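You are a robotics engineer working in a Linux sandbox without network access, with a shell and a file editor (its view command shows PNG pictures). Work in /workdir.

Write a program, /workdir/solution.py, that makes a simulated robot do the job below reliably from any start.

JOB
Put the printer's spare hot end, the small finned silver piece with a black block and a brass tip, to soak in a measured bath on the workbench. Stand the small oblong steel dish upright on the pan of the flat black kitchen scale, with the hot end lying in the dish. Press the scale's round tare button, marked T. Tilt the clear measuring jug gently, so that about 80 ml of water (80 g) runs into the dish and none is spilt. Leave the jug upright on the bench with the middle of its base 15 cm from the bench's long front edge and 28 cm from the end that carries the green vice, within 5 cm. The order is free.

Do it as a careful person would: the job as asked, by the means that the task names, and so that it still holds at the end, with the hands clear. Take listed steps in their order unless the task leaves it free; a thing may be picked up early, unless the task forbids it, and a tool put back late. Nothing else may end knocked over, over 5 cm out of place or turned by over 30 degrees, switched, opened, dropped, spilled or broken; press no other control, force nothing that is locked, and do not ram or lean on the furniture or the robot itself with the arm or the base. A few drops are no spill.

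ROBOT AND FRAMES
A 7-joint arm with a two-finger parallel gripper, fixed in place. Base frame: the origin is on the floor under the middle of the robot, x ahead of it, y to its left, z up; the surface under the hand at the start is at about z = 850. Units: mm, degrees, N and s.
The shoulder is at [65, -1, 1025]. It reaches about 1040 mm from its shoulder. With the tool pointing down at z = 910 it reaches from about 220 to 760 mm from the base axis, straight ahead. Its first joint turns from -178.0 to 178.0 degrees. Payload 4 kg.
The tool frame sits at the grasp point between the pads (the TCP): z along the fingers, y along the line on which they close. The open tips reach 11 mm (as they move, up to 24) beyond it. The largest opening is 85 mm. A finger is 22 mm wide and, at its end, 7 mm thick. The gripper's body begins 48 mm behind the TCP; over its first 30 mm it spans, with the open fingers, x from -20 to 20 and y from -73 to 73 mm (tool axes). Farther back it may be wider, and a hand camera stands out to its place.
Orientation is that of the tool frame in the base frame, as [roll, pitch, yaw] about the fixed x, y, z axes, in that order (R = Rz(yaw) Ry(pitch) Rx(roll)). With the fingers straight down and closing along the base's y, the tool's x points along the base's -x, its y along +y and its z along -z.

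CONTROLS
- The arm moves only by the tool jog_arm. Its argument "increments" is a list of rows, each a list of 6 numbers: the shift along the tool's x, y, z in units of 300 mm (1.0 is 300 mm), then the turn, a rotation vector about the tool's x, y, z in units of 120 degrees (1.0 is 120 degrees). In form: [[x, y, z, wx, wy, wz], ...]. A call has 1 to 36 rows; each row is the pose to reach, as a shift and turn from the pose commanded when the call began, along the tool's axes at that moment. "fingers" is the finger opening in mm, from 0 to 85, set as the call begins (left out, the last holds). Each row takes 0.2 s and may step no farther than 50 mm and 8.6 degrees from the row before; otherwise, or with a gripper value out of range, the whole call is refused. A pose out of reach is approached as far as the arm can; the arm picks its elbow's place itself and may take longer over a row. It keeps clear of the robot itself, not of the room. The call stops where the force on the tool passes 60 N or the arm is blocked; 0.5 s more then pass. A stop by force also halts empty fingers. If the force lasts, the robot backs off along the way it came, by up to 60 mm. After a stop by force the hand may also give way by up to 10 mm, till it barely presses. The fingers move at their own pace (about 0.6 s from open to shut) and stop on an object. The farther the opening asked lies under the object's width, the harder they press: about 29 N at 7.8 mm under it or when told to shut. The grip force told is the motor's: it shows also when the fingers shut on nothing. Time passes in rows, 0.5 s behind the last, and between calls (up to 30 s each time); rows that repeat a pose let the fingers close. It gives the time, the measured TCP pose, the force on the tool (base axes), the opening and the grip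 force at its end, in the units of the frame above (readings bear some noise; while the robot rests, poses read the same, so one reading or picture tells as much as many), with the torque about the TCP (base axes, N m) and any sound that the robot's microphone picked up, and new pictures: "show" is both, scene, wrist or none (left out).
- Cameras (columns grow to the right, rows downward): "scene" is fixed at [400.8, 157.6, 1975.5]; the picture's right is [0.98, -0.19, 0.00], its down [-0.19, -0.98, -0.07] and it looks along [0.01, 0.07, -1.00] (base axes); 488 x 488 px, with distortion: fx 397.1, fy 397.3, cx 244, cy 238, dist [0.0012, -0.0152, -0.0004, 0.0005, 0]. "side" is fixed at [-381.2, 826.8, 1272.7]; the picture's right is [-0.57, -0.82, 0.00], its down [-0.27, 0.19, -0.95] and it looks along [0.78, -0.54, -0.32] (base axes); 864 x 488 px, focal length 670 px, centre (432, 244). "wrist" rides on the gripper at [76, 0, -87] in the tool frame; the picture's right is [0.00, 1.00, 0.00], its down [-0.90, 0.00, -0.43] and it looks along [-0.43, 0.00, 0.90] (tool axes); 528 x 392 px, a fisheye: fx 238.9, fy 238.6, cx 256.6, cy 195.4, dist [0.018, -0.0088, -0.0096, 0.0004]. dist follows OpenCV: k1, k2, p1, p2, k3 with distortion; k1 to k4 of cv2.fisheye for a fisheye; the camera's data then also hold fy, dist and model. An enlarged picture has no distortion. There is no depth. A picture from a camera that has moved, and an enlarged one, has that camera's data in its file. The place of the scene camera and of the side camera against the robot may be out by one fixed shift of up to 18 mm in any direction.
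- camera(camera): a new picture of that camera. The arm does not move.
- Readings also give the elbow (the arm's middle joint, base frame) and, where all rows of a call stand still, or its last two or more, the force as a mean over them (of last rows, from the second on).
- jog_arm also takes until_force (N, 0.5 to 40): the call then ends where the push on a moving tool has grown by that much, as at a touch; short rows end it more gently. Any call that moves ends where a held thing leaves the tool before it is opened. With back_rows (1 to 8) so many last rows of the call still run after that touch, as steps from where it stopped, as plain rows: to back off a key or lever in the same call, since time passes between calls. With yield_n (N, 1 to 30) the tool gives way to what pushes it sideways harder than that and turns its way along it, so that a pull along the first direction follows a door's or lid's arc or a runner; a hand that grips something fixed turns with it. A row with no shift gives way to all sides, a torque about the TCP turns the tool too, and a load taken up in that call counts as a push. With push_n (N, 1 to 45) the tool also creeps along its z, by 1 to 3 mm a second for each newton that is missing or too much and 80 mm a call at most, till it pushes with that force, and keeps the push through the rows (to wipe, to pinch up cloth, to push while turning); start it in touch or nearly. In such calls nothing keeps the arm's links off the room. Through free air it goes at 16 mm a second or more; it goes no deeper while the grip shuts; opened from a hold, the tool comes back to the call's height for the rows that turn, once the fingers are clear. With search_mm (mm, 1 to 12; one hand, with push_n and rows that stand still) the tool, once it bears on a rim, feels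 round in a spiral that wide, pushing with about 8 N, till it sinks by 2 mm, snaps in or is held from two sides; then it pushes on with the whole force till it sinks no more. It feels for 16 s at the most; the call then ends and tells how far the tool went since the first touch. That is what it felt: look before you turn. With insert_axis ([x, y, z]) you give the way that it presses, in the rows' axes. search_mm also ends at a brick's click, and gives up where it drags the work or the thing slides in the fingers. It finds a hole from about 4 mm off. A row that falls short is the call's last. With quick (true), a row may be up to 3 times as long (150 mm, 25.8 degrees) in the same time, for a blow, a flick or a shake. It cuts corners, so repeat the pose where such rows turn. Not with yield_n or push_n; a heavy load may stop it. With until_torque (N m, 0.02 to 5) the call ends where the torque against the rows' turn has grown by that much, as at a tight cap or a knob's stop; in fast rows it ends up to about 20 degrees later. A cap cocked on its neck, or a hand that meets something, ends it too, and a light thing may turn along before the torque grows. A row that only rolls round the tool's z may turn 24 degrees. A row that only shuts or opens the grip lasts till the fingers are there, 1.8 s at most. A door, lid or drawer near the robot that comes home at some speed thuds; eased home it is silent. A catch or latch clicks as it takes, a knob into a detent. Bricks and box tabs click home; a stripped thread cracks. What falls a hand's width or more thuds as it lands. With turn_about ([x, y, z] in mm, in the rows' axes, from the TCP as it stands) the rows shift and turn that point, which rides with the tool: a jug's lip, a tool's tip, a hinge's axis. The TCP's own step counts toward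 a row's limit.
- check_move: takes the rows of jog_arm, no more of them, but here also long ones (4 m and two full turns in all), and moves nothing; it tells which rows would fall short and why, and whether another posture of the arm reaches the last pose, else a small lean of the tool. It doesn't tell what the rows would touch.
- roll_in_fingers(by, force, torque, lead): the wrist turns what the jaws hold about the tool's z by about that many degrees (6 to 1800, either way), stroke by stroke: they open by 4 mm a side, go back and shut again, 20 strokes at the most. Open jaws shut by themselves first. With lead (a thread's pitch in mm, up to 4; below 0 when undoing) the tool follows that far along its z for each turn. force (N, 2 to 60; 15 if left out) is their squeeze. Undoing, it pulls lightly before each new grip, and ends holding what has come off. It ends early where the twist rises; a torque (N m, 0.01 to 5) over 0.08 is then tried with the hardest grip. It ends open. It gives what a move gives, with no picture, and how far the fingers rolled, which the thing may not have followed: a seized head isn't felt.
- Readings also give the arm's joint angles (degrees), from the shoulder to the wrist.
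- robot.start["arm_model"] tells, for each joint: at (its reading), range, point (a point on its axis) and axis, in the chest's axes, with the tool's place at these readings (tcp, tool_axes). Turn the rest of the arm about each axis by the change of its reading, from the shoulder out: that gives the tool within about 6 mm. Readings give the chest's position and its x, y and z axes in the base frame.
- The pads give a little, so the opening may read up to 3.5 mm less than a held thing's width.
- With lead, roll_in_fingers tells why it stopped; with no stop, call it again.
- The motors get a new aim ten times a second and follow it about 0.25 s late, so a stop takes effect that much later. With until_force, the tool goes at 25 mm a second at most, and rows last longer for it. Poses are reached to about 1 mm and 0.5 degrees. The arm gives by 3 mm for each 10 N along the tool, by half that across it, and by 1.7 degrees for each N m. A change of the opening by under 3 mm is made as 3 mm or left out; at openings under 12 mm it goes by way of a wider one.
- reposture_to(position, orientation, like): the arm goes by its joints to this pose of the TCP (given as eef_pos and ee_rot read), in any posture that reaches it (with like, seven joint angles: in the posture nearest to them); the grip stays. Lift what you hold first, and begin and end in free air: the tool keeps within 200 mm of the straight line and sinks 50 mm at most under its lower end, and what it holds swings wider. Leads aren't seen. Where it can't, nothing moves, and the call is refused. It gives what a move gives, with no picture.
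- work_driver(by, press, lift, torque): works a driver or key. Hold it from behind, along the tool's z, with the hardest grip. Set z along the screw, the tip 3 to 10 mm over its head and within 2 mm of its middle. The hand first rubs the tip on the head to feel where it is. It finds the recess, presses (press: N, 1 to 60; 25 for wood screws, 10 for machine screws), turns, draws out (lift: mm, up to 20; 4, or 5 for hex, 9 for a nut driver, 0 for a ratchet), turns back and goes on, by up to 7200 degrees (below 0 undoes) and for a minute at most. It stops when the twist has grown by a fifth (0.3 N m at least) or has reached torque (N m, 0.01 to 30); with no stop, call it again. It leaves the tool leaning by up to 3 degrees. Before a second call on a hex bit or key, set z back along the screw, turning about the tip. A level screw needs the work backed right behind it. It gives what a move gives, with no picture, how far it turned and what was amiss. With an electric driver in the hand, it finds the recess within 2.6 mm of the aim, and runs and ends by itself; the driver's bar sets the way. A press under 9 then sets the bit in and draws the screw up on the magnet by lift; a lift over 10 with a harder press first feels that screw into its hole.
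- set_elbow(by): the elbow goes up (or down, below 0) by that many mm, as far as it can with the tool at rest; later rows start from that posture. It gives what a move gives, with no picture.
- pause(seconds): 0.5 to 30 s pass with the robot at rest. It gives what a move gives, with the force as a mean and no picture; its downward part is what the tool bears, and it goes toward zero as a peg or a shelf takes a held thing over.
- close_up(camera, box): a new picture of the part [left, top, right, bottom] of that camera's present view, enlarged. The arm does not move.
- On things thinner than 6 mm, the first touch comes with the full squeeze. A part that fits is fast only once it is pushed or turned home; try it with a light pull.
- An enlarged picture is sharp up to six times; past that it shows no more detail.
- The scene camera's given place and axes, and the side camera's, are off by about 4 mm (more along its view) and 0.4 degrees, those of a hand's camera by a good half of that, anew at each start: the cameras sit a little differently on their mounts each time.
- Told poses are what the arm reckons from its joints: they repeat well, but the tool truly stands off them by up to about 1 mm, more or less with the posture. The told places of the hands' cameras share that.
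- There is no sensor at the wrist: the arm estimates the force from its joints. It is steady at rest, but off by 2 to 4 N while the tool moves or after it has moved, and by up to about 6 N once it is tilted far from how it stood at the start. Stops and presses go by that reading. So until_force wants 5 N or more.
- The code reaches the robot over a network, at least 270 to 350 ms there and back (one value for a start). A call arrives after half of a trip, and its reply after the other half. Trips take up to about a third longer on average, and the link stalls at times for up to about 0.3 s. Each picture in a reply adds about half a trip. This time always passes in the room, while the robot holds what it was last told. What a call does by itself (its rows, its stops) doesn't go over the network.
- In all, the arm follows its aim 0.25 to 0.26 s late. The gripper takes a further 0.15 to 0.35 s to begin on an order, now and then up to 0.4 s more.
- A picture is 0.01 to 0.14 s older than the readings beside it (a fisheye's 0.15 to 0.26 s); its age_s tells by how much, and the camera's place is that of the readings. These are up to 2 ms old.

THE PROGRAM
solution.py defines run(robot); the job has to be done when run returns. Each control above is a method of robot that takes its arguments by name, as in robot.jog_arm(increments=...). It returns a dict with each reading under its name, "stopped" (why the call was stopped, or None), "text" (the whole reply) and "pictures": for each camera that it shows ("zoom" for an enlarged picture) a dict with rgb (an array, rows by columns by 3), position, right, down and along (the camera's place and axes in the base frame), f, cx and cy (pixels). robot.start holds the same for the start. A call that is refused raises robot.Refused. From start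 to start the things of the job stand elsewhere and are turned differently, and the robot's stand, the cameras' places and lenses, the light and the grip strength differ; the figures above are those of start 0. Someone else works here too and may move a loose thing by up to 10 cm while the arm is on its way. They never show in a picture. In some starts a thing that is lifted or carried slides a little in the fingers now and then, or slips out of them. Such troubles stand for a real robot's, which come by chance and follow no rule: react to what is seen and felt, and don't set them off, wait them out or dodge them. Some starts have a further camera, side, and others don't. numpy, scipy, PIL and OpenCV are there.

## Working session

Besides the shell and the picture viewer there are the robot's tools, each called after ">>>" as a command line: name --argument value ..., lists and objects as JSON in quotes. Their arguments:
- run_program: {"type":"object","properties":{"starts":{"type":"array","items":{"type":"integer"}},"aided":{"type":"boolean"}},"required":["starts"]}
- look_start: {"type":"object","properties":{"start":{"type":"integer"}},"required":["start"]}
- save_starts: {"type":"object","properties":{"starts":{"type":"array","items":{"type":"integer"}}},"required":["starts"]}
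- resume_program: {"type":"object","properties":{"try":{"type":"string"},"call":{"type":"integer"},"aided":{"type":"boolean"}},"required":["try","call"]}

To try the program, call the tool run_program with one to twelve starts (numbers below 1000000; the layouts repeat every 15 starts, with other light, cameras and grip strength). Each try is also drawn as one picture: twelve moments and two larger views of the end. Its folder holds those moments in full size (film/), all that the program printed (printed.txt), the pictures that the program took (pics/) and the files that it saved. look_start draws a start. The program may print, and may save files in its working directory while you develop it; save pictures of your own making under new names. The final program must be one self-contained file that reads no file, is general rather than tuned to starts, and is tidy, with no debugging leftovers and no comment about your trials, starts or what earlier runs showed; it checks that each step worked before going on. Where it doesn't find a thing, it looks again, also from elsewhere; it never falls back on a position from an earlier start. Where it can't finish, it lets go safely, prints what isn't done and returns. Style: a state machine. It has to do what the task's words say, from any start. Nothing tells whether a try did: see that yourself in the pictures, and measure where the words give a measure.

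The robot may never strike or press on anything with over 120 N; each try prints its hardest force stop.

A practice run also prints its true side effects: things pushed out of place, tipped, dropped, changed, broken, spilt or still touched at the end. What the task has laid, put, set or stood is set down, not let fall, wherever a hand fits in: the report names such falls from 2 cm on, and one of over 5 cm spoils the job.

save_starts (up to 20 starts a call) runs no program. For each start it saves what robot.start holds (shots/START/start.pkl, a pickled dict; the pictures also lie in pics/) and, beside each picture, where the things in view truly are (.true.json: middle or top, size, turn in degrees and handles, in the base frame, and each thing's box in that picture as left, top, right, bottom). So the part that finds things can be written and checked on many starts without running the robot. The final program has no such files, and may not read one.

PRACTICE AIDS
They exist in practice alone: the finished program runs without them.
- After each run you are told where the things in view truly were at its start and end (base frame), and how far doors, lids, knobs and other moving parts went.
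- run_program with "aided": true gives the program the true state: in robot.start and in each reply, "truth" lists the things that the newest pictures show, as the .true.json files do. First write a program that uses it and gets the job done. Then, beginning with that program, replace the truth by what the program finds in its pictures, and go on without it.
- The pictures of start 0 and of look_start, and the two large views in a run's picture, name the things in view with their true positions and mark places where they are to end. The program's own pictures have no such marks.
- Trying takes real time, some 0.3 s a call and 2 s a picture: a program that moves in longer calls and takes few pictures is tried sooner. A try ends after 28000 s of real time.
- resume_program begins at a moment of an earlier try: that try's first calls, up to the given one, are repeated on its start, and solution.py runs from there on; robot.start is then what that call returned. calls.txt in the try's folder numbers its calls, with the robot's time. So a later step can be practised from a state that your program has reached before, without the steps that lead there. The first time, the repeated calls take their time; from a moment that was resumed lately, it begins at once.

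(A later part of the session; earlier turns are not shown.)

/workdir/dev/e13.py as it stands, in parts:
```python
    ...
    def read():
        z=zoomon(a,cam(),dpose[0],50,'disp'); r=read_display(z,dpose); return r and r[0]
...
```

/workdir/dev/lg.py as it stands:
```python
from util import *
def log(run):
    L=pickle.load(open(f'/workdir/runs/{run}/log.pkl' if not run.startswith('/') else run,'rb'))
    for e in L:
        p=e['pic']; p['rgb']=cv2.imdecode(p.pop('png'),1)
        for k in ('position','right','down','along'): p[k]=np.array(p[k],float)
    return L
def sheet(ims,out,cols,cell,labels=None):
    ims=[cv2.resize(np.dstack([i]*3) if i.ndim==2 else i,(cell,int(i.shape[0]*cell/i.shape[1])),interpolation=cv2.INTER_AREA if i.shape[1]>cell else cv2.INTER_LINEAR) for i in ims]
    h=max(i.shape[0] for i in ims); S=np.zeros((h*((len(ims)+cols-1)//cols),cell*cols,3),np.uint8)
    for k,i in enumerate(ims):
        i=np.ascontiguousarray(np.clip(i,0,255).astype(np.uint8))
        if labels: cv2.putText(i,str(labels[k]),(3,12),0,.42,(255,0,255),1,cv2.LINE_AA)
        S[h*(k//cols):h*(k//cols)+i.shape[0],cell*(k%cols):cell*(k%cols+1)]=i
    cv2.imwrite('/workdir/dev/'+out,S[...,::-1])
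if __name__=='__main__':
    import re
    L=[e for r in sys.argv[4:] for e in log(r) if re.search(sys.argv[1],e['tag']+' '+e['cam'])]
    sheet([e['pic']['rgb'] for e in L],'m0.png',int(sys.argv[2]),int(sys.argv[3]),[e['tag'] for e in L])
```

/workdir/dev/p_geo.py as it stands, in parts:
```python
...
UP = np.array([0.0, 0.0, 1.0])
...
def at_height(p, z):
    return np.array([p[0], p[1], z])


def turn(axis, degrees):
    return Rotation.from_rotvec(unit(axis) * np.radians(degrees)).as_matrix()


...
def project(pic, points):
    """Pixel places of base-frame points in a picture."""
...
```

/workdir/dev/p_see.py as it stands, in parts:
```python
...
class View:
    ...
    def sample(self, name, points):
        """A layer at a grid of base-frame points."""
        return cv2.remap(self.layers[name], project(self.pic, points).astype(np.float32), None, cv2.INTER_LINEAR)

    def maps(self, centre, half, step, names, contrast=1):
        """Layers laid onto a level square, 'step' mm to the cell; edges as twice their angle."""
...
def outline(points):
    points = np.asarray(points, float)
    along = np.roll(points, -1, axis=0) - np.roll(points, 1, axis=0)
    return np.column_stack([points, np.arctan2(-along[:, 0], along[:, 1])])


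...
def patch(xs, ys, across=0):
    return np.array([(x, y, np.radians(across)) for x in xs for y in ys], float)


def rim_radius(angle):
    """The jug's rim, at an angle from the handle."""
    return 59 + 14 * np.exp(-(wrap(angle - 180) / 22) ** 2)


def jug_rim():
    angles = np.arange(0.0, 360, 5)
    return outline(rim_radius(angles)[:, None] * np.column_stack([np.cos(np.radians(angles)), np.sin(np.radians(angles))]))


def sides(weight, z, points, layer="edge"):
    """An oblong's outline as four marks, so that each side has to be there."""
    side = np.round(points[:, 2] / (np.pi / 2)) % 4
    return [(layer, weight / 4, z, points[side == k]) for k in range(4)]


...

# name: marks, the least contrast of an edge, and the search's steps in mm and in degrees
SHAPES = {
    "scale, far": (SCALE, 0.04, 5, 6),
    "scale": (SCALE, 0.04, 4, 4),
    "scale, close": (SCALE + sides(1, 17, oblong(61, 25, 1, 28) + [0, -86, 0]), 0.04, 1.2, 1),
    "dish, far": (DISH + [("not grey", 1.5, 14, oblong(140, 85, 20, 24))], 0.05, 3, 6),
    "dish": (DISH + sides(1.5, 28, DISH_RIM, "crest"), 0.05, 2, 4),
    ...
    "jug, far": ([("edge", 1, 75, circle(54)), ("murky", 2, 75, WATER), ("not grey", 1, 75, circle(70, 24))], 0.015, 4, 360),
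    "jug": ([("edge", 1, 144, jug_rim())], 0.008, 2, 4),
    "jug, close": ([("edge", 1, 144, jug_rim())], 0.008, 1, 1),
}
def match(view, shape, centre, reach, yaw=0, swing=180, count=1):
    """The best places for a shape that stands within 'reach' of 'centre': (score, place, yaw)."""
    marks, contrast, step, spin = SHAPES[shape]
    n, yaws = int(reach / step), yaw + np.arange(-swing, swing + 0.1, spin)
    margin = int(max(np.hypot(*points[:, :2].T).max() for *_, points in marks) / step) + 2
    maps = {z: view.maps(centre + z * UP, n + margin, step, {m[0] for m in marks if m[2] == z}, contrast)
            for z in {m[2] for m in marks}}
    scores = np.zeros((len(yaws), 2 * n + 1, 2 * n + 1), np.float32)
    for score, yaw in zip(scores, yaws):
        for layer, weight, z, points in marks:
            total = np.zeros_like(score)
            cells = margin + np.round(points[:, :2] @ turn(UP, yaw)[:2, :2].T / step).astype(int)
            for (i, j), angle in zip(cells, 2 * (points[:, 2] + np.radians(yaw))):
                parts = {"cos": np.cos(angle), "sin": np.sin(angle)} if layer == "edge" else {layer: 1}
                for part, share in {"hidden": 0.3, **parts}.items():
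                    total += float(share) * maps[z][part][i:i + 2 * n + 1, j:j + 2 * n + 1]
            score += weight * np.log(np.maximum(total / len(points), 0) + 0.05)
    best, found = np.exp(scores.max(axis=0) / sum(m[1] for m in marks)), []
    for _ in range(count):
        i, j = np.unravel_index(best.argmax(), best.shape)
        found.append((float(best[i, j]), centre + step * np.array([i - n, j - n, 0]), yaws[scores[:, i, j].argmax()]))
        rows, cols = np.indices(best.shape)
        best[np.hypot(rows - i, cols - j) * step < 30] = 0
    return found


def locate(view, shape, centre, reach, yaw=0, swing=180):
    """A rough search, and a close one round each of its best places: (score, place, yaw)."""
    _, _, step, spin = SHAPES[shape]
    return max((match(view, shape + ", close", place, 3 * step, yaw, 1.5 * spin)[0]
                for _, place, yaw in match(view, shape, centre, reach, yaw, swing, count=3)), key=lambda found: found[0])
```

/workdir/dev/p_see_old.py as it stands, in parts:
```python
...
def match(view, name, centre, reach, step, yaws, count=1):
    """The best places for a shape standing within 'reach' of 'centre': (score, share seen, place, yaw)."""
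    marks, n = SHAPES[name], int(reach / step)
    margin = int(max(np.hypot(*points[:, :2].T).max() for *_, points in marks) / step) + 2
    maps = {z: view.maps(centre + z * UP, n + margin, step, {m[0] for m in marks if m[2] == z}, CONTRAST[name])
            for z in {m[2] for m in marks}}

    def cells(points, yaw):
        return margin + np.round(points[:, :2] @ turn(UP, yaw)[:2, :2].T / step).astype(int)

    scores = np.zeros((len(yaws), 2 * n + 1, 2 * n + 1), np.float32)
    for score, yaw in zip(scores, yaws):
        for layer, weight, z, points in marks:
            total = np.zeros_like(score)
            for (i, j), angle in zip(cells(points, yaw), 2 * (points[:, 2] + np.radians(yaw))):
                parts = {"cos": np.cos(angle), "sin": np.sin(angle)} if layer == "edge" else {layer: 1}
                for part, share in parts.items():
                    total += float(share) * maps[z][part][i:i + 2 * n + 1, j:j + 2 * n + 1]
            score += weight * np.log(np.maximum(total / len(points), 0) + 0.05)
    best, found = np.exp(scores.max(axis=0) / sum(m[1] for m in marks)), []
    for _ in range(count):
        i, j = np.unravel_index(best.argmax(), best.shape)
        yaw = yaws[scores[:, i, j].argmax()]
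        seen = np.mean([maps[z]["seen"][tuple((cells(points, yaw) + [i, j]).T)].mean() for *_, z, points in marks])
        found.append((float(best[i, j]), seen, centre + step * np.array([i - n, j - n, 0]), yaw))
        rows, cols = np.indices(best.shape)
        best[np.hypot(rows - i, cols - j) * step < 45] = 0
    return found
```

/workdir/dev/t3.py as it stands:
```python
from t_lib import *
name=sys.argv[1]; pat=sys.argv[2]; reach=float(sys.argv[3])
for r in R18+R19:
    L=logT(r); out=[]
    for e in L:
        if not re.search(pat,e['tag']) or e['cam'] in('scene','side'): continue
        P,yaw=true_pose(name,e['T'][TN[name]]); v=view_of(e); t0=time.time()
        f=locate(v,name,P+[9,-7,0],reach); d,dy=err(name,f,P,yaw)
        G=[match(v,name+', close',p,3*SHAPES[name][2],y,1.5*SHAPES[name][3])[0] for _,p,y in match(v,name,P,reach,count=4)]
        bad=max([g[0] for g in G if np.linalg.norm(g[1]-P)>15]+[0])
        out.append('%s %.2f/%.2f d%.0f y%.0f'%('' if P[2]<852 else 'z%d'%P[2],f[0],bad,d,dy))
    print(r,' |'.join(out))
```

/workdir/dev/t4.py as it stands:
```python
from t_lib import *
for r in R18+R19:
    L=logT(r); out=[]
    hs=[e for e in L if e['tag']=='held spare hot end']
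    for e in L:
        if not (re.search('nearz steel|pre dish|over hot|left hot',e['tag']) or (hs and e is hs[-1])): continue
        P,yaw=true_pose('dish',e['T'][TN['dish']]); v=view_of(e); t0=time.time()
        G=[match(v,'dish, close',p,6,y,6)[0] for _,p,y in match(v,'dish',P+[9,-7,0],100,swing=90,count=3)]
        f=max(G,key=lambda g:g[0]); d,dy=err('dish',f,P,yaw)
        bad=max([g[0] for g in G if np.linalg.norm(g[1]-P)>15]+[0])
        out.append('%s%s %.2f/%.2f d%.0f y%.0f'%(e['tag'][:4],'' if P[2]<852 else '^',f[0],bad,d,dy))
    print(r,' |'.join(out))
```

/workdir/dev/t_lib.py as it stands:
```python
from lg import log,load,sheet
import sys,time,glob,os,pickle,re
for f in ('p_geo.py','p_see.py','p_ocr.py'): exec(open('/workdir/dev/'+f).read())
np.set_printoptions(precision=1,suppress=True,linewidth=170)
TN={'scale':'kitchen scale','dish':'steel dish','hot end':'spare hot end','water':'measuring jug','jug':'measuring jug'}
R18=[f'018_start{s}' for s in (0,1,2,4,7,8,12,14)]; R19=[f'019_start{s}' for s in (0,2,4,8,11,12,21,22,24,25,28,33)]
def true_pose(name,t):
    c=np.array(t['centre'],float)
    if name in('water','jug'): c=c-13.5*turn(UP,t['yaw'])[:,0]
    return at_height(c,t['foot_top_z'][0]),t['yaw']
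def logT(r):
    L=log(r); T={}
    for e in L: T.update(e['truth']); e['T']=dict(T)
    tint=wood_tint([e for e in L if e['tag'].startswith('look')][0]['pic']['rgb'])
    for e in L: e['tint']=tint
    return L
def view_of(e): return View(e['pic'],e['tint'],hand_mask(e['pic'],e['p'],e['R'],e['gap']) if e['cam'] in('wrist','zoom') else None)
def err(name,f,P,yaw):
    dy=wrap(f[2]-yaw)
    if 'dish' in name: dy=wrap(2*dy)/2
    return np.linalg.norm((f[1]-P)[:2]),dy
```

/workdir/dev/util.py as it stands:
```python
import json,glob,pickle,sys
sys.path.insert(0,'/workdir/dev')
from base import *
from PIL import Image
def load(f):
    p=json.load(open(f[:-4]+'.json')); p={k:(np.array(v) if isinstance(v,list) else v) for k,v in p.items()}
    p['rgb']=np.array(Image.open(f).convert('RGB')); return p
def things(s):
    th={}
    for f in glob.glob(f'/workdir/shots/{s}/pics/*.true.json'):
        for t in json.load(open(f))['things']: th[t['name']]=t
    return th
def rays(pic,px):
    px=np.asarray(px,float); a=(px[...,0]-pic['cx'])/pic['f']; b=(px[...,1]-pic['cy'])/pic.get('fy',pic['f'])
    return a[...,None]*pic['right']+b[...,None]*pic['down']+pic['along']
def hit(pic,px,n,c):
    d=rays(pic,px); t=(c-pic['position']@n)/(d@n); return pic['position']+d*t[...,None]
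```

View /workdir/dev/m0.png

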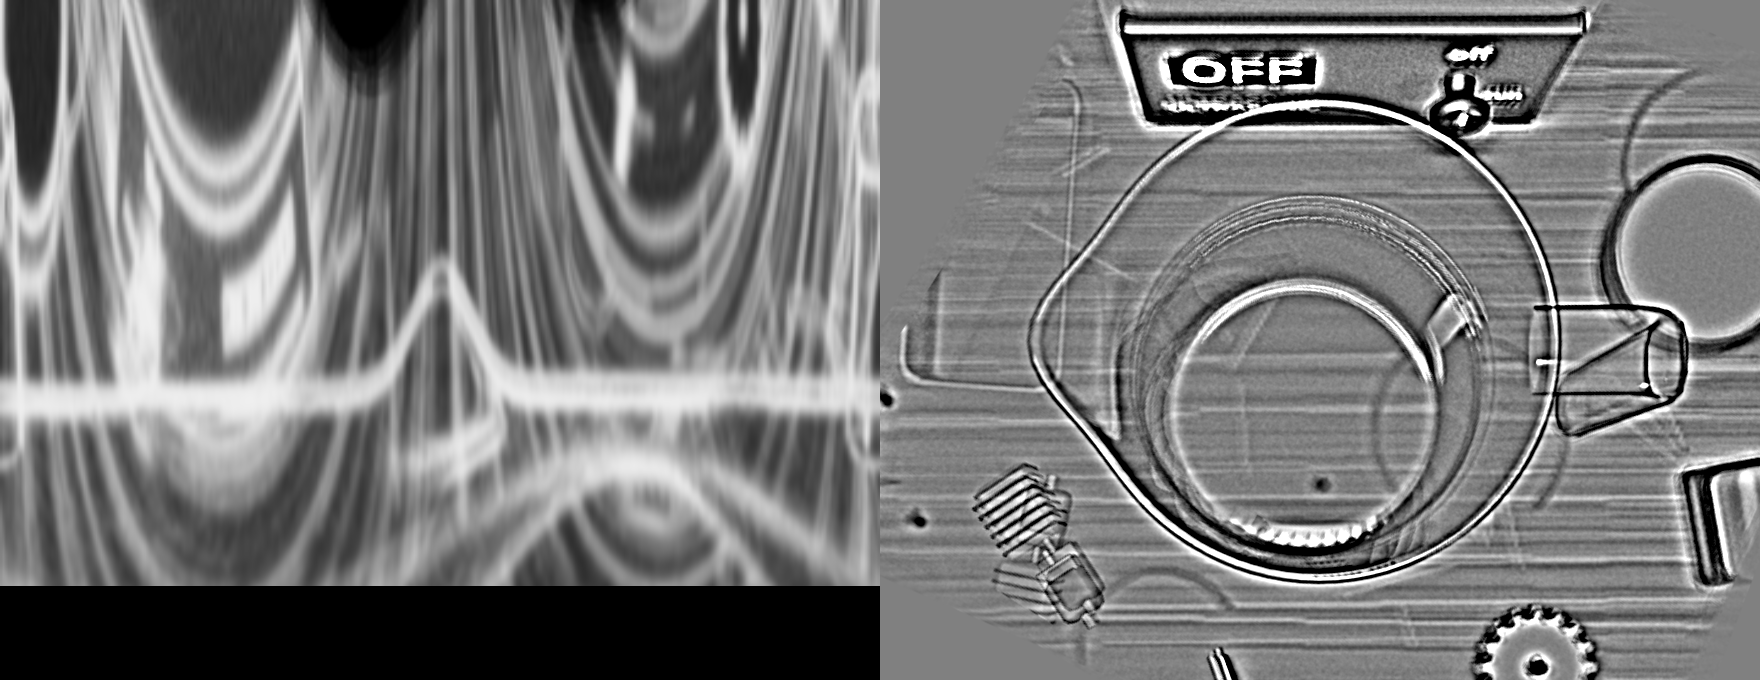

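```bash
cd /workdir/dev; python - <<'E'
s=open('p_see.py').read()
a=s.index('def rim_radius'); b=s.index('def sides')
s=s[:a]+'''def jug_rim(angles):
    """Points of the jug's rim, at angles from its handle."""
    every = np.arange(360)
    radii = 59 + 13 * np.exp(-((every - 180) / 17) ** 2)
    return outline(radii[:, None] * np.column_stack([np.cos(np.radians(every)), np.sin(np.radians(every))]))[list(angles)]


'''+s[b:]
s=s.replace('''
# name: marks''','''JUG = [("edge", 2, 144, jug_rim(range(-140, 141, 7))), ("edge", 0.5, 144, jug_rim(range(155, 180, 3))),
       ("edge", 0.5, 144, jug_rim(range(181, 206, 3))), ("edge", 0.5, 133, patch(range(64, 89, 6), (-11.4, 11.4), 90))]

# name: marks''')
s=s.replace('''"jug": ([("edge", 1, 144, jug_rim())], 0.008, 2, 4)''','"jug": (JUG, 0.01, 2, 3)').replace('''"jug, close": ([("edge", 1, 144, jug_rim())], 0.008, 1, 1)''','"jug, close": (JUG, 0.01, 0.8, 1)')
s=s.replace('''            total = np.zeros_like(score)
''','''            total, hidden = np.zeros_like(score), np.zeros_like(score)
''').replace('''                for part, share in {"hidden": 0.3, **parts}.items():
                    total += float(share) * maps[z][part][i:i + 2 * n + 1, j:j + 2 * n + 1]
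            score += weight * np.log(np.maximum(total / len(points), 0) + 0.05)
''','''                for part, share in parts.items():
                    total += float(share) * maps[z][part][i:i + 2 * n + 1, j:j + 2 * n + 1]
                hidden += maps[z]["hidden"][i:i + 2 * n + 1, j:j + 2 * n + 1]
            score += weight * np.log(np.maximum(total + 0.12 * hidden, 0) / (len(points) - 0.6 * hidden) + 0.05)
''')
a=s.index('def locate')
s=s[:a]+'''def locate(view, shape, centre, reach, yaw=0, swing=180):
    """A rough search, and close ones round its best places that allow for the camera's height: (score, place, yaw)."""
    _, _, step, spin = SHAPES[shape]
    fits = [match(view, shape + ", close", place + rise * UP, 3 * step, heading, 1.5 * spin)[0]
            for _, place, heading in match(view, shape, centre, reach, yaw, swing, count=3) for rise in (-4, 0, 4)]
    score, place, yaw = max(fits, key=lambda fit: fit[0])
    return score, at_height(place, centre[2]), yaw
'''
open('p_see.py','w').write(s)
E
(python t4.py > o1.txt &  (python t3.py jug 'nearz meas|pre jug' 60) > o2.txt; wait); cat o1.txt o2.txt
```

```text
018_start0 near 0.84/0.44 d4 y0 |pre  0.72/0.45 d4 y1 |over^ 0.77/0.50 d4 y0 |left^ 0.77/0.51 d4 y-1 |near^ 0.88/0.47 d3 y0
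018_start1 near 0.81/0.44 d1 y1 |pre  0.71/0.41 d2 y1 |over^ 0.77/0.55 d1 y2 |left^ 0.68/0.56 d1 y0 |near^ 0.83/0.47 d1 y0
018_start2 near 0.82/0.43 d6 y0 |pre  0.68/0.41 d6 y0
018_start4 near 0.71/0.41 d2 y-1 |pre  0.67/0.38 d3 y-1 |over^ 0.65/0.49 d3 y-1 |left^ 0.61/0.49 d3 y2 |near^ 0.64/0.46 d4 y-3
018_start7 near 0.81/0.42 d2 y0 |pre  0.75/0.38 d1 y0 |over^ 0.70/0.45 d2 y0 |left^ 0.75/0.53 d2 y0 |near^ 0.88/0.46 d2 y0
018_start8 near 0.76/0.39 d1 y0 |pre  0.66/0.38 d3 y0 |over^ 0.69/0.46 d1 y0 |left^ 0.67/0.55 d1 y1 |near^ 0.83/0.44 d1 y0
018_start12 near 0.76/0.41 d1 y0 |pre  0.63/0.63 d21 y1
018_start14 near 0.85/0.45 d0 y0 |pre  0.70/0.39 d0 y0 |over^ 0.72/0.48 d1 y1 |left^ 0.72/0.55 d1 y1 |near^ 0.90/0.47 d1 y0
019_start0 pre  0.69/0.46 d4 y0 |held^ 0.70/0.57 d4 y-2 |left^ 0.69/0.51 d3 y-1
019_start2 pre  0.71/0.49 d5 y1 |pre  0.72/0.41 d5 y1 |held 0.35/0.35 d149 y43 |left 0.35/0.35 d149 y43
019_start4 pre  0.68/0.39 d3 y0 |held^ 0.53/0.53 d3 y2 |left^ 0.54/0.51 d4 y-3
019_start8 pre  0.64/0.38 d2 y0 |held^ 0.69/0.49 d2 y0 |left^ 0.66/0.46 d2 y2
019_start11 pre  0.70/0.45 d2 y1 |pre  0.68/0.44 d1 y0 |held^ 0.77/0.59 d1 y0 |left^ 0.75/0.53 d0 y0
019_start12 pre  0.73/0.73 d37 y-1 |pre  0.73/0.35 d1 y0 |held^ 0.67/0.47 d2 y1 |left^ 0.69/0.49 d3 y2
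019_start21 pre  0.64/0.41 d1 y0 |held^ 0.57/0.50 d3 y-1 |left^ 0.53/0.52 d4 y2
019_start22 pre  0.73/0.36 d2 y-1 |held^ 0.58/0.48 d1 y0 |left^ 0.57/0.50 d2 y-1
019_start24 pre  0.63/0.39 d2 y2 |held^ 0.55/0.53 d0 y2 |left^ 0.55/0.51 d1 y1
019_start25 pre  0.62/0.39 d4 y-1 |held^ 0.52/0.52 d17 y1 |left^ 0.59/0.51 d6 y-4
019_start28 pre  0.64/0.41 d2 y-1 |held^ 0.58/0.54 d1 y1 |left^ 0.58/0.57 d1 y0
019_start33 pre  0.66/0.36 d0 y0 |held^ 0.55/0.50 d3 y1 |left^ 0.54/0.51 d3 y2
018_start0  0.70/0.31 d4 y-0 | 0.45/0.36 d4 y-0
018_start1  0.71/0.32 d1 y-0 | 0.41/0.41 d21 y14
018_start2 
018_start4  0.72/0.31 d3 y-0
018_start7  0.70/0.31 d3 y-0 | 0.47/0.35 d8 y8
018_start8  0.72/0.30 d2 y-0
018_start12 
018_start14  0.71/0.32 d0 y-0 | 0.42/0.41 d19 y14
019_start0  0.69/0.30 d4 y-0 | 0.48/0.38 d4 y-4
019_start2  0.69/0.32 d6 y-0 | 0.69/0.32 d6 y-0 | 0.68/0.32 d6 y-0
019_start4  0.71/0.32 d3 y-0 | 0.73/0.32 d3 y-0
019_start8  0.68/0.31 d2 y-0
019_start11  0.66/0.29 d2 y-0 | 0.44/0.37 d4 y0
019_start12  0.71/0.33 d2 y-0 | 0.47/0.35 d2 y-2
019_start21  0.67/0.32 d5 y-0 | 0.67/0.31 d3 y0 | 0.66/0.32 d5 y-0
019_start22  0.72/0.32 d3 y-0 | 0.46/0.33 d1 y-2
019_start24  0.70/0.36 d3 y-0
019_start25  0.60/0.37 d4 y-0 | 0.42/0.40 d6 y-2
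019_start28  0.69/0.31 d5 y-0 | 0.49/0.36 d3 y-0
019_start33  0.67/0.30 d1 y-0 | 0.68/0.29 d1 y-0 | 0.66/0.34 d1 y-0
```

```bash
cd /workdir/runs; cat 017_start5/printed.txt | tail -32 | cut -c1-150; ls 017_start5 017_start5/film 017_start5/pics | head -80 | tr '\n' ' '; ls 015_start5/pics 016_start5/pics | tr '\n' ' '
```

```text
th 31.50 t 219.5 m 0 q 0.0 32
th 33.00 t 221.6 m 0 q 0.0 33
th 34.50 t 223.5 m 0 q 0.0 34
th 36.00 t 225.5 m 0 q 0.0 33
th 37.50 t 227.4 m 0 q 0.0 34
th 39.00 t 229.3 m 0 q 0.0 36
th 40.50 t 231.2 m 0 q 0.0 37
th 42.00 t 233.1 m 9 q 4.7 38
th 42.90 t 234.9 m 23 q 7.8 39
th 43.65 t 236.9 m 37 q 7.0 40
th 44.15 t 239.4 m 44 q 2.8 41
th 44.87 t 241.3 m 51 q 3.7 41
th 45.35 t 244.0 m 72 q 7.8 42
77
77
end t 246.7 p [206.2, 619.3, 1001.4] F [1.2, 0.0, -7.9] M [0.01, 0.9, 0.07] gap 7.9 20.9 q [ 103.   45.   42.   58.  -13.   74. -134.] None
017_start5: calls.txt film film.png log.pkl pics printed.txt solution.py  017_start5/film: 00_0s.png 01_28s.png 02_46s.png 03_65s.png 04_89s.png 05_112s.png 06_127s.png 07_150s.png 08_182s.png 09_217s.png 10_241s.png 11_260s.png  017_start5/pics: 133_wrist.json 133_wrist.png 137_zoom.json 137_zoom.png 139_zoom.json 139_zoom.png 141_zoom.json 141_zoom.png 143_zoom.json 143_zoom.png 145_zoom.json 145_zoom.png 148_zoom.json 148_zoom.png 150_zoom.json 150_zoom.png 152_zoom.json 152_zoom.png 154_zoom.json 154_zoom.png 156_zoom.json 156_zoom.png 158_zoom.json 158_zoom.png 161_zoom.json 161_zoom.png 163_zoom.json 163_zoom.png 166_zoom.json 166_zoom.png 168_zoom.json 168_zoom.png 169_wrist.json 169_wrist.png 173_wrist.json 173_wrist.png 174_scene.json 174_scene.png 175_zoom.json 175_zoom.png 015_start5/pics: 000_scene.json 000_scene.png 000_side.json 000_side.png 000_wrist.json 000_wrist.png 003_wrist.json 003_wrist.png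 004_zoom.json 004_zoom.png 005_scene.json 005_scene.png 010_wrist.json 010_wrist.png 011_zoom.json 011_zoom.png 012_scene.json 012_scene.png 016_wrist.json 016_wrist.png 017_zoom.json 017_zoom.png 022_wrist.json 022_wrist.png 023_zoom.json 023_zoom.png 028_wrist.json 028_wrist.png 033_wrist.json 033_wrist.png 036_wrist.json 036_wrist.png  016_start5/pics: 000_scene.json 000_scene.png 000_side.json 000_side.png 000_wrist.json 000_wrist.png 005_wrist.json 005_wrist.png 006_zoom.json 006_zoom.png 007_scene.json 007_scene.png 013_wrist.json 013_wrist.png 014_zoom.json 014_zoom.png 015_scene.json 015_scene.png 019_wrist.json 019_wrist.png 020_zoom.json 020_zoom.png 024_wrist.json 024_wrist.png 025_zoom.json 025_zoom.png 030_wrist.json 030_wrist.png 035_wrist.json 035_wrist.png 037_wrist.json 037_wrist.png 043_wrist.json 043_wrist.png 053_wrist.json 053_wrist.png 054_zoom.json 054_zoom.png 059_wrist.json 059_wrist.png 060_zoom.json 060_zoom.png 065_wrist.json 065_wrist.png 070_wrist.json 070_wrist.png 072_wrist.json 072_wrist.png 080_wrist.json 080_wrist.png 087_wrist.json 087_wrist.png 094_wrist.json 094_wrist.png 095_zoom.json 095_zoom.png 104_wrist.json 104_wrist.png 105_zoom.json 105_zoom.png 107_wrist.json 107_wrist.png 108_zoom.json 108_zoom.png 112_wrist.json 112_wrist.png 116_wrist.json 116_wrist.png 117_zoom.json 117_zoom.png 120_wrist.json 120_wrist.png 121_zoom.json 121_zoom.png 123_wrist.json 123_wrist.png 124_zoom.json 124_zoom.png 127_wrist.json 127_wrist.png 128_zoom.json 128_zoom.png 130_wrist.json 130_wrist.png 131_zoom.json 131_zoom.png 133_wrist.json 133_wrist.png 134_zoom.json 134_zoom.png 136_wrist.json 136_wrist.png 137_zoom.json 137_zoom.png 
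```

View /workdir/runs/017_start5/film.png

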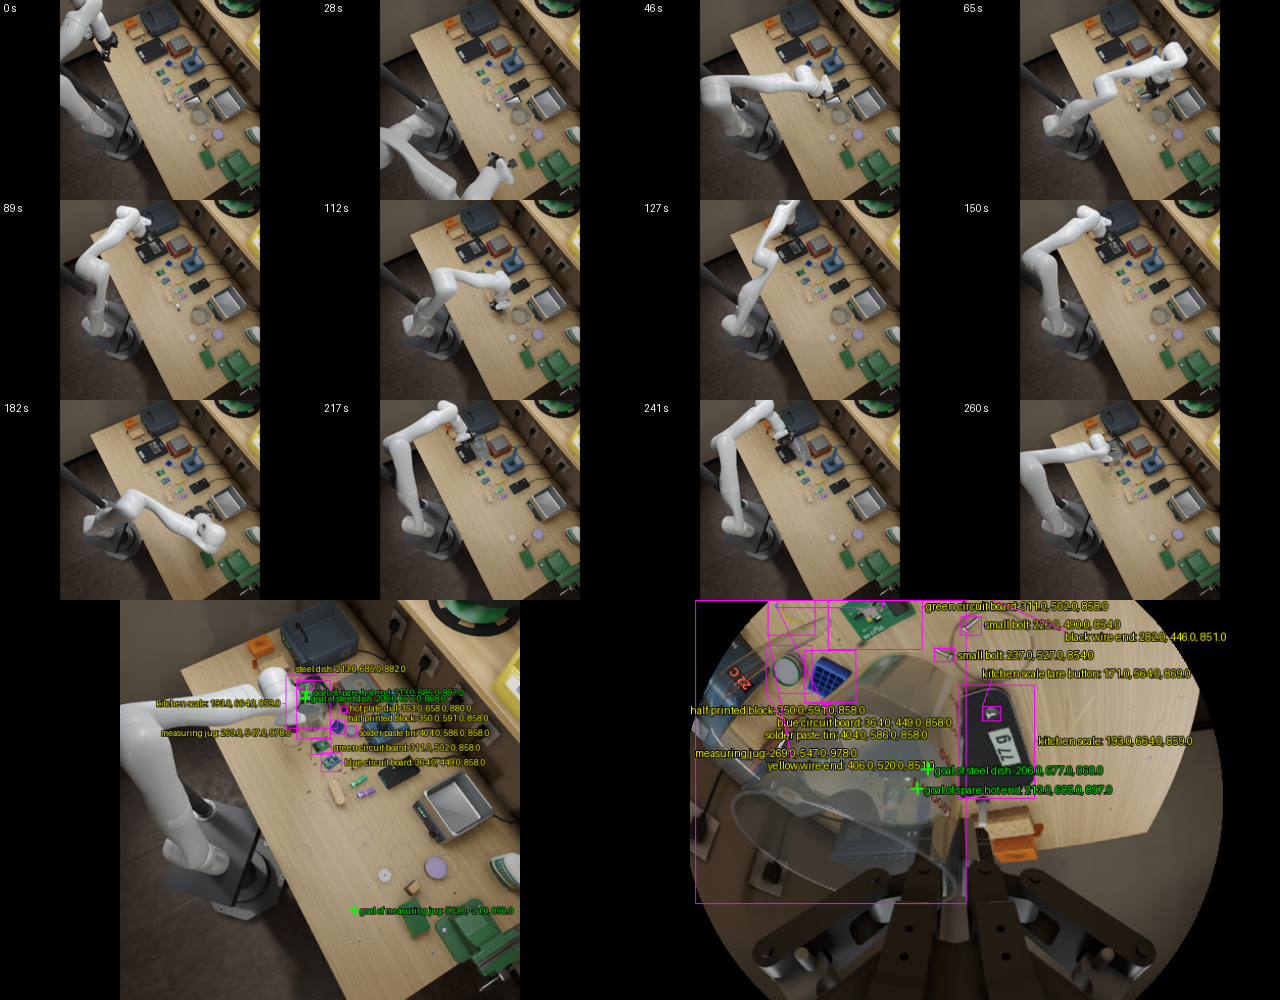

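```bash
cd /workdir/runs; ls 01[0-3]*/pics/*.png 00[6-9]*/pics/*.png | awk -F/ '{print $1}' | uniq -c; grep -n "lip\|L=" ../dev/e[6-9].py ../dev/e1[012].py | cut -c1-220; for r in 008_start10 009_start11 010_start5 011_start5 012_start11 013_start11; do echo $r; ls $r/pics | grep png | tr '\n' ' ' | cut -c1-400; echo; done
```

```text
     24 006_start10
     12 007_start10
     11 008_start10
     18 009_start11
      4 010_start5
     26 011_start5
     10 012_start11
     28 013_start11
../dev/e6.py:7:    lip=ax-73*e+143*Z; off=a.p-lip; R=a.R
../dev/e6.py:12:        L=pan+15*e2; L[2]=885+143*c-22*s+max(0,25-th)*2
../dev/e9.py:26:    lip=base+J@[-73,0,143]
../dev/e9.py:29:        L=dish+10*e2; L[2]=882+143*c-22*s+max(0,25-th)*2
../dev/e9.py:31:        return L-R@lip,R
../dev/e10.py:7:    lip=base+J@[-73,0,143]
../dev/e10.py:10:        L=dish+10*e2; L[2]=882+143*c-22*s+max(0,25-th)*2
../dev/e10.py:12:        return L-R@lip,R
../dev/e11.py:24:    half=min(half,h/2-1); x=int(np.clip(c[0]-half,0,w-2*half-1)); y=int(np.clip(c[1]-half,0,h-2*half-1))
../dev/e12.py:15:    half=min(half,h/2-1); x=int(np.clip(c[0]-half,0,w-2*half-1)); y=int(np.clip(c[1]-half,0,h-2*half-1))
../dev/e12.py:40:    P=p+S[:,:3]@R.T; d=(P-ax)*[1,1,0]; s=np.clip(d@e,-62,88)
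../dev/e12.py:89:        print('    ',tag,'rpy',x,'in hand: turn',turn_vector(G@J),'lip off',G@(b+J@[-74,0,143])+h-[-74,0,143],'gap',a.gap); return b,J
../dev/e12.py:93:        L=spot-5*U; L[2]=880+143*c-22*s+np.interp(th,[20,35],[30,0])+extra; R=Q@J.T
008_start10
048_wrist.png 049_scene.png 050_side.png 058_zoom.png 062_zoom.png 066_zoom.png 070_zoom.png 074_zoom.png 078_zoom.png 082_zoom.png 085_zoom.png 

009_start11
000_scene.png 000_side.png 000_wrist.png 003_wrist.png 005_wrist.png 008_wrist.png 014_wrist.png 017_wrist.png 019_wrist.png 022_wrist.png 026_wrist.png 028_wrist.png 029_wrist.png 030_wrist.png 034_wrist.png 035_wrist.png 038_wrist.png 043_wrist.png 

010_start5
000_scene.png 000_side.png 000_wrist.png 004_zoom.png 

011_start5
000_scene.png 000_side.png 000_wrist.png 004_zoom.png 005_zoom.png 008_zoom.png 013_wrist.png 017_wrist.png 022_wrist.png 026_wrist.png 031_wrist.png 035_wrist.png 040_wrist.png 044_wrist.png 049_wrist.png 053_wrist.png 058_wrist.png 062_wrist.png 067_wrist.png 071_wrist.png 076_wrist.png 080_wrist.png 085_wrist.png 089_wrist.png 093_wrist.png 097_wrist.png 

012_start11
044_wrist.png 046_wrist.png 049_wrist.png 051_wrist.png 054_wrist.png 057_wrist.png 059_side.png 062_scene.png 062_wrist.png 063_zoom.png 

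013_start11
064_scene.png 064_wrist.png 065_side.png 066_scene.png 066_wrist.png 067_zoom.png 068_wrist.png 069_zoom.png 070_wrist.png 071_zoom.png 072_wrist.png 074_zoom.png 075_wrist.png 076_zoom.png 077_wrist.png 078_zoom.png 079_wrist.png 081_zoom.png 082_wrist.png 083_zoom.png 084_wrist.png 085_zoom.png 086_wrist.png 087_zoom.png 089_wrist.png 090_zoom.png 092_zoom.png 095_zoom.png 
```

```bash
cd /workdir/dev; cat ../runs/013_start11/printed.txt | cut -c1-130 | tail -22; python - <<'E'
from lg import *
fs=['008_start10/pics/%s_zoom.png'%k for k in ('066','070','074','078','085')]+['013_start11/pics/%s'%k for k in ('082_wrist.png','084_wrist.png','086_wrist.png','087_zoom.png','095_zoom.png')]
sheet([np.array(Image.open('../runs/'+f).convert('RGB')) for f in fs],'m0.png',5,400,[f[-14:] for f in fs])
E
```

```text
44 t 127.3 p [298.7, 555.6, 1032.1] err [-0.61  0.52 -0.14] rerr [-0.06  0.16 -0.23] F [1.9, 0.1, -7.0] M [-0.3, 0.46, -0.14] gap 
44 127.3 ([345.0, 584.0, 979.0], 44, -29.0)
45 129.9 ([345.0, 584.0, 979.0], 45, -29.0)
46 132.3 ([344.0, 584.0, 978.0], 46, -29.0)
47 134.8 ([345.0, 584.0, 978.0], 47, -29.0)
48 137.2 ([345.0, 584.0, 978.0], 48, -29.0)
49 139.7 ([344.0, 585.0, 978.0], 49, -29.0)
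50 142.2 ([344.0, 585.0, 979.0], 50, -29.0)
51 144.6 ([343.0, 585.0, 978.0], 51, -29.0)
52 147.1 ([338.0, 587.0, 975.0], 44, -28.0)
53 149.6 ([337.0, 587.0, 975.0], 45, -28.0)
54 152.0 ([337.0, 588.0, 975.0], 46, -28.0)
54 155.5 ([337.0, 588.0, 975.0], 46, -28.0)
54 159.8 ([337.0, 588.0, 974.0], 46, -28.0)
```

View /workdir/dev/m0.png

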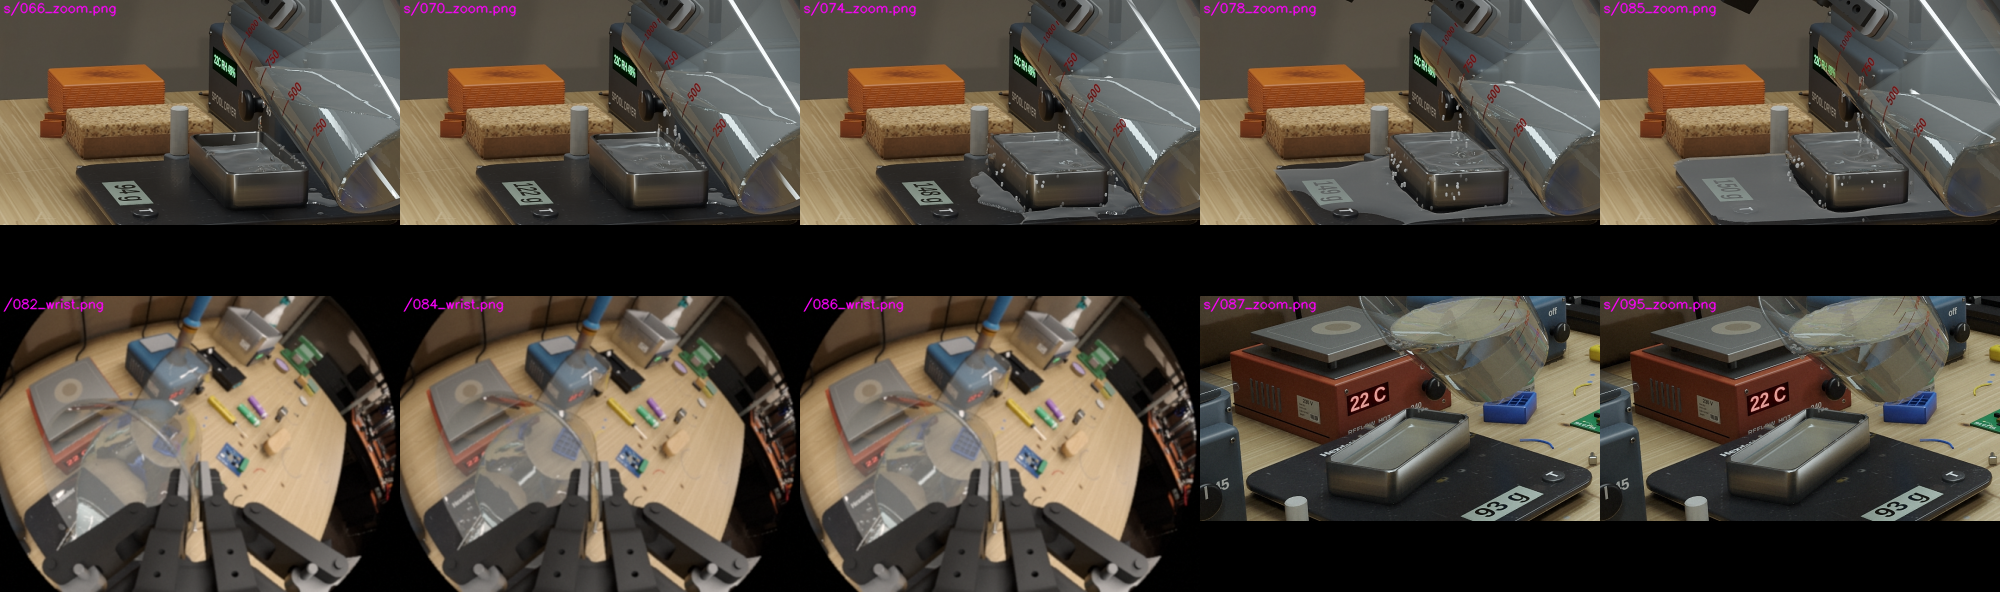

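```bash
cd /workdir/dev; cat >> t_lib.py <<'E'
def jug_truth(t):
    c=np.array(t['centre']); h=np.array(t['handles'][0])
    best=None
    for s in (-5,5):
        def res(x):
            Q=turn(UP,x[2])@turn([0,1,0],x[1])@turn([1,0,0],x[0]); ext=np.abs(Q[2])@t['size']/2
            return np.r_[c+Q@[80,0,8]-h,np.degrees(np.arccos(min(1,Q[2,2])))-t['tilt'],x[2]-t['yaw'],2*ext-np.diff(t['foot_top_z'])]
        r=least_squares(res,[s,-t['tilt']*.9,t['yaw']])
        if best is None or r.cost<best.cost: best=r
    x=best.x; Q=turn(UP,x[2])@turn([0,1,0],x[1])@turn([1,0,0],x[0]); return c+Q@[-13.5,0,-72.5],Q,x
E
cat > v5.py <<'E'
from t_lib import *
A=np.radians(np.arange(-125,-45,.5)); H=np.arange(145,0,-.5); r=(51+7.5*H/145)[:,None]
W=np.stack([r*np.cos(A),r*np.sin(A),H[:,None]+0*A],-1)
ims=[];lab=[]
for run in ['019_start0','019_start11','019_start22','019_start25','018_start1']:
    L=logT(run)
    for tag in ('pre jug','grip jug','tilt jug','grip jug z'):
        E=[e for e in L if e['tag']==tag]
        if not E: continue
        e=E[-1]; v=view_of(e); o,Q,_=jug_truth(e['T'][TN['jug']]); px=project(e['pic'],o+W@Q.T).astype(np.float32)
        ims.append(cv2.remap(e['pic']['rgb'],px,None,1)); lab.append(tag)
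        ims.append(255*v.sample('red',o+W@Q.T)*v.sample('seen',o+W@Q.T)); lab.append('')
sheet(ims,'m0.png',12,160,lab)
E
python v5.py
```

```text
(no output)
```

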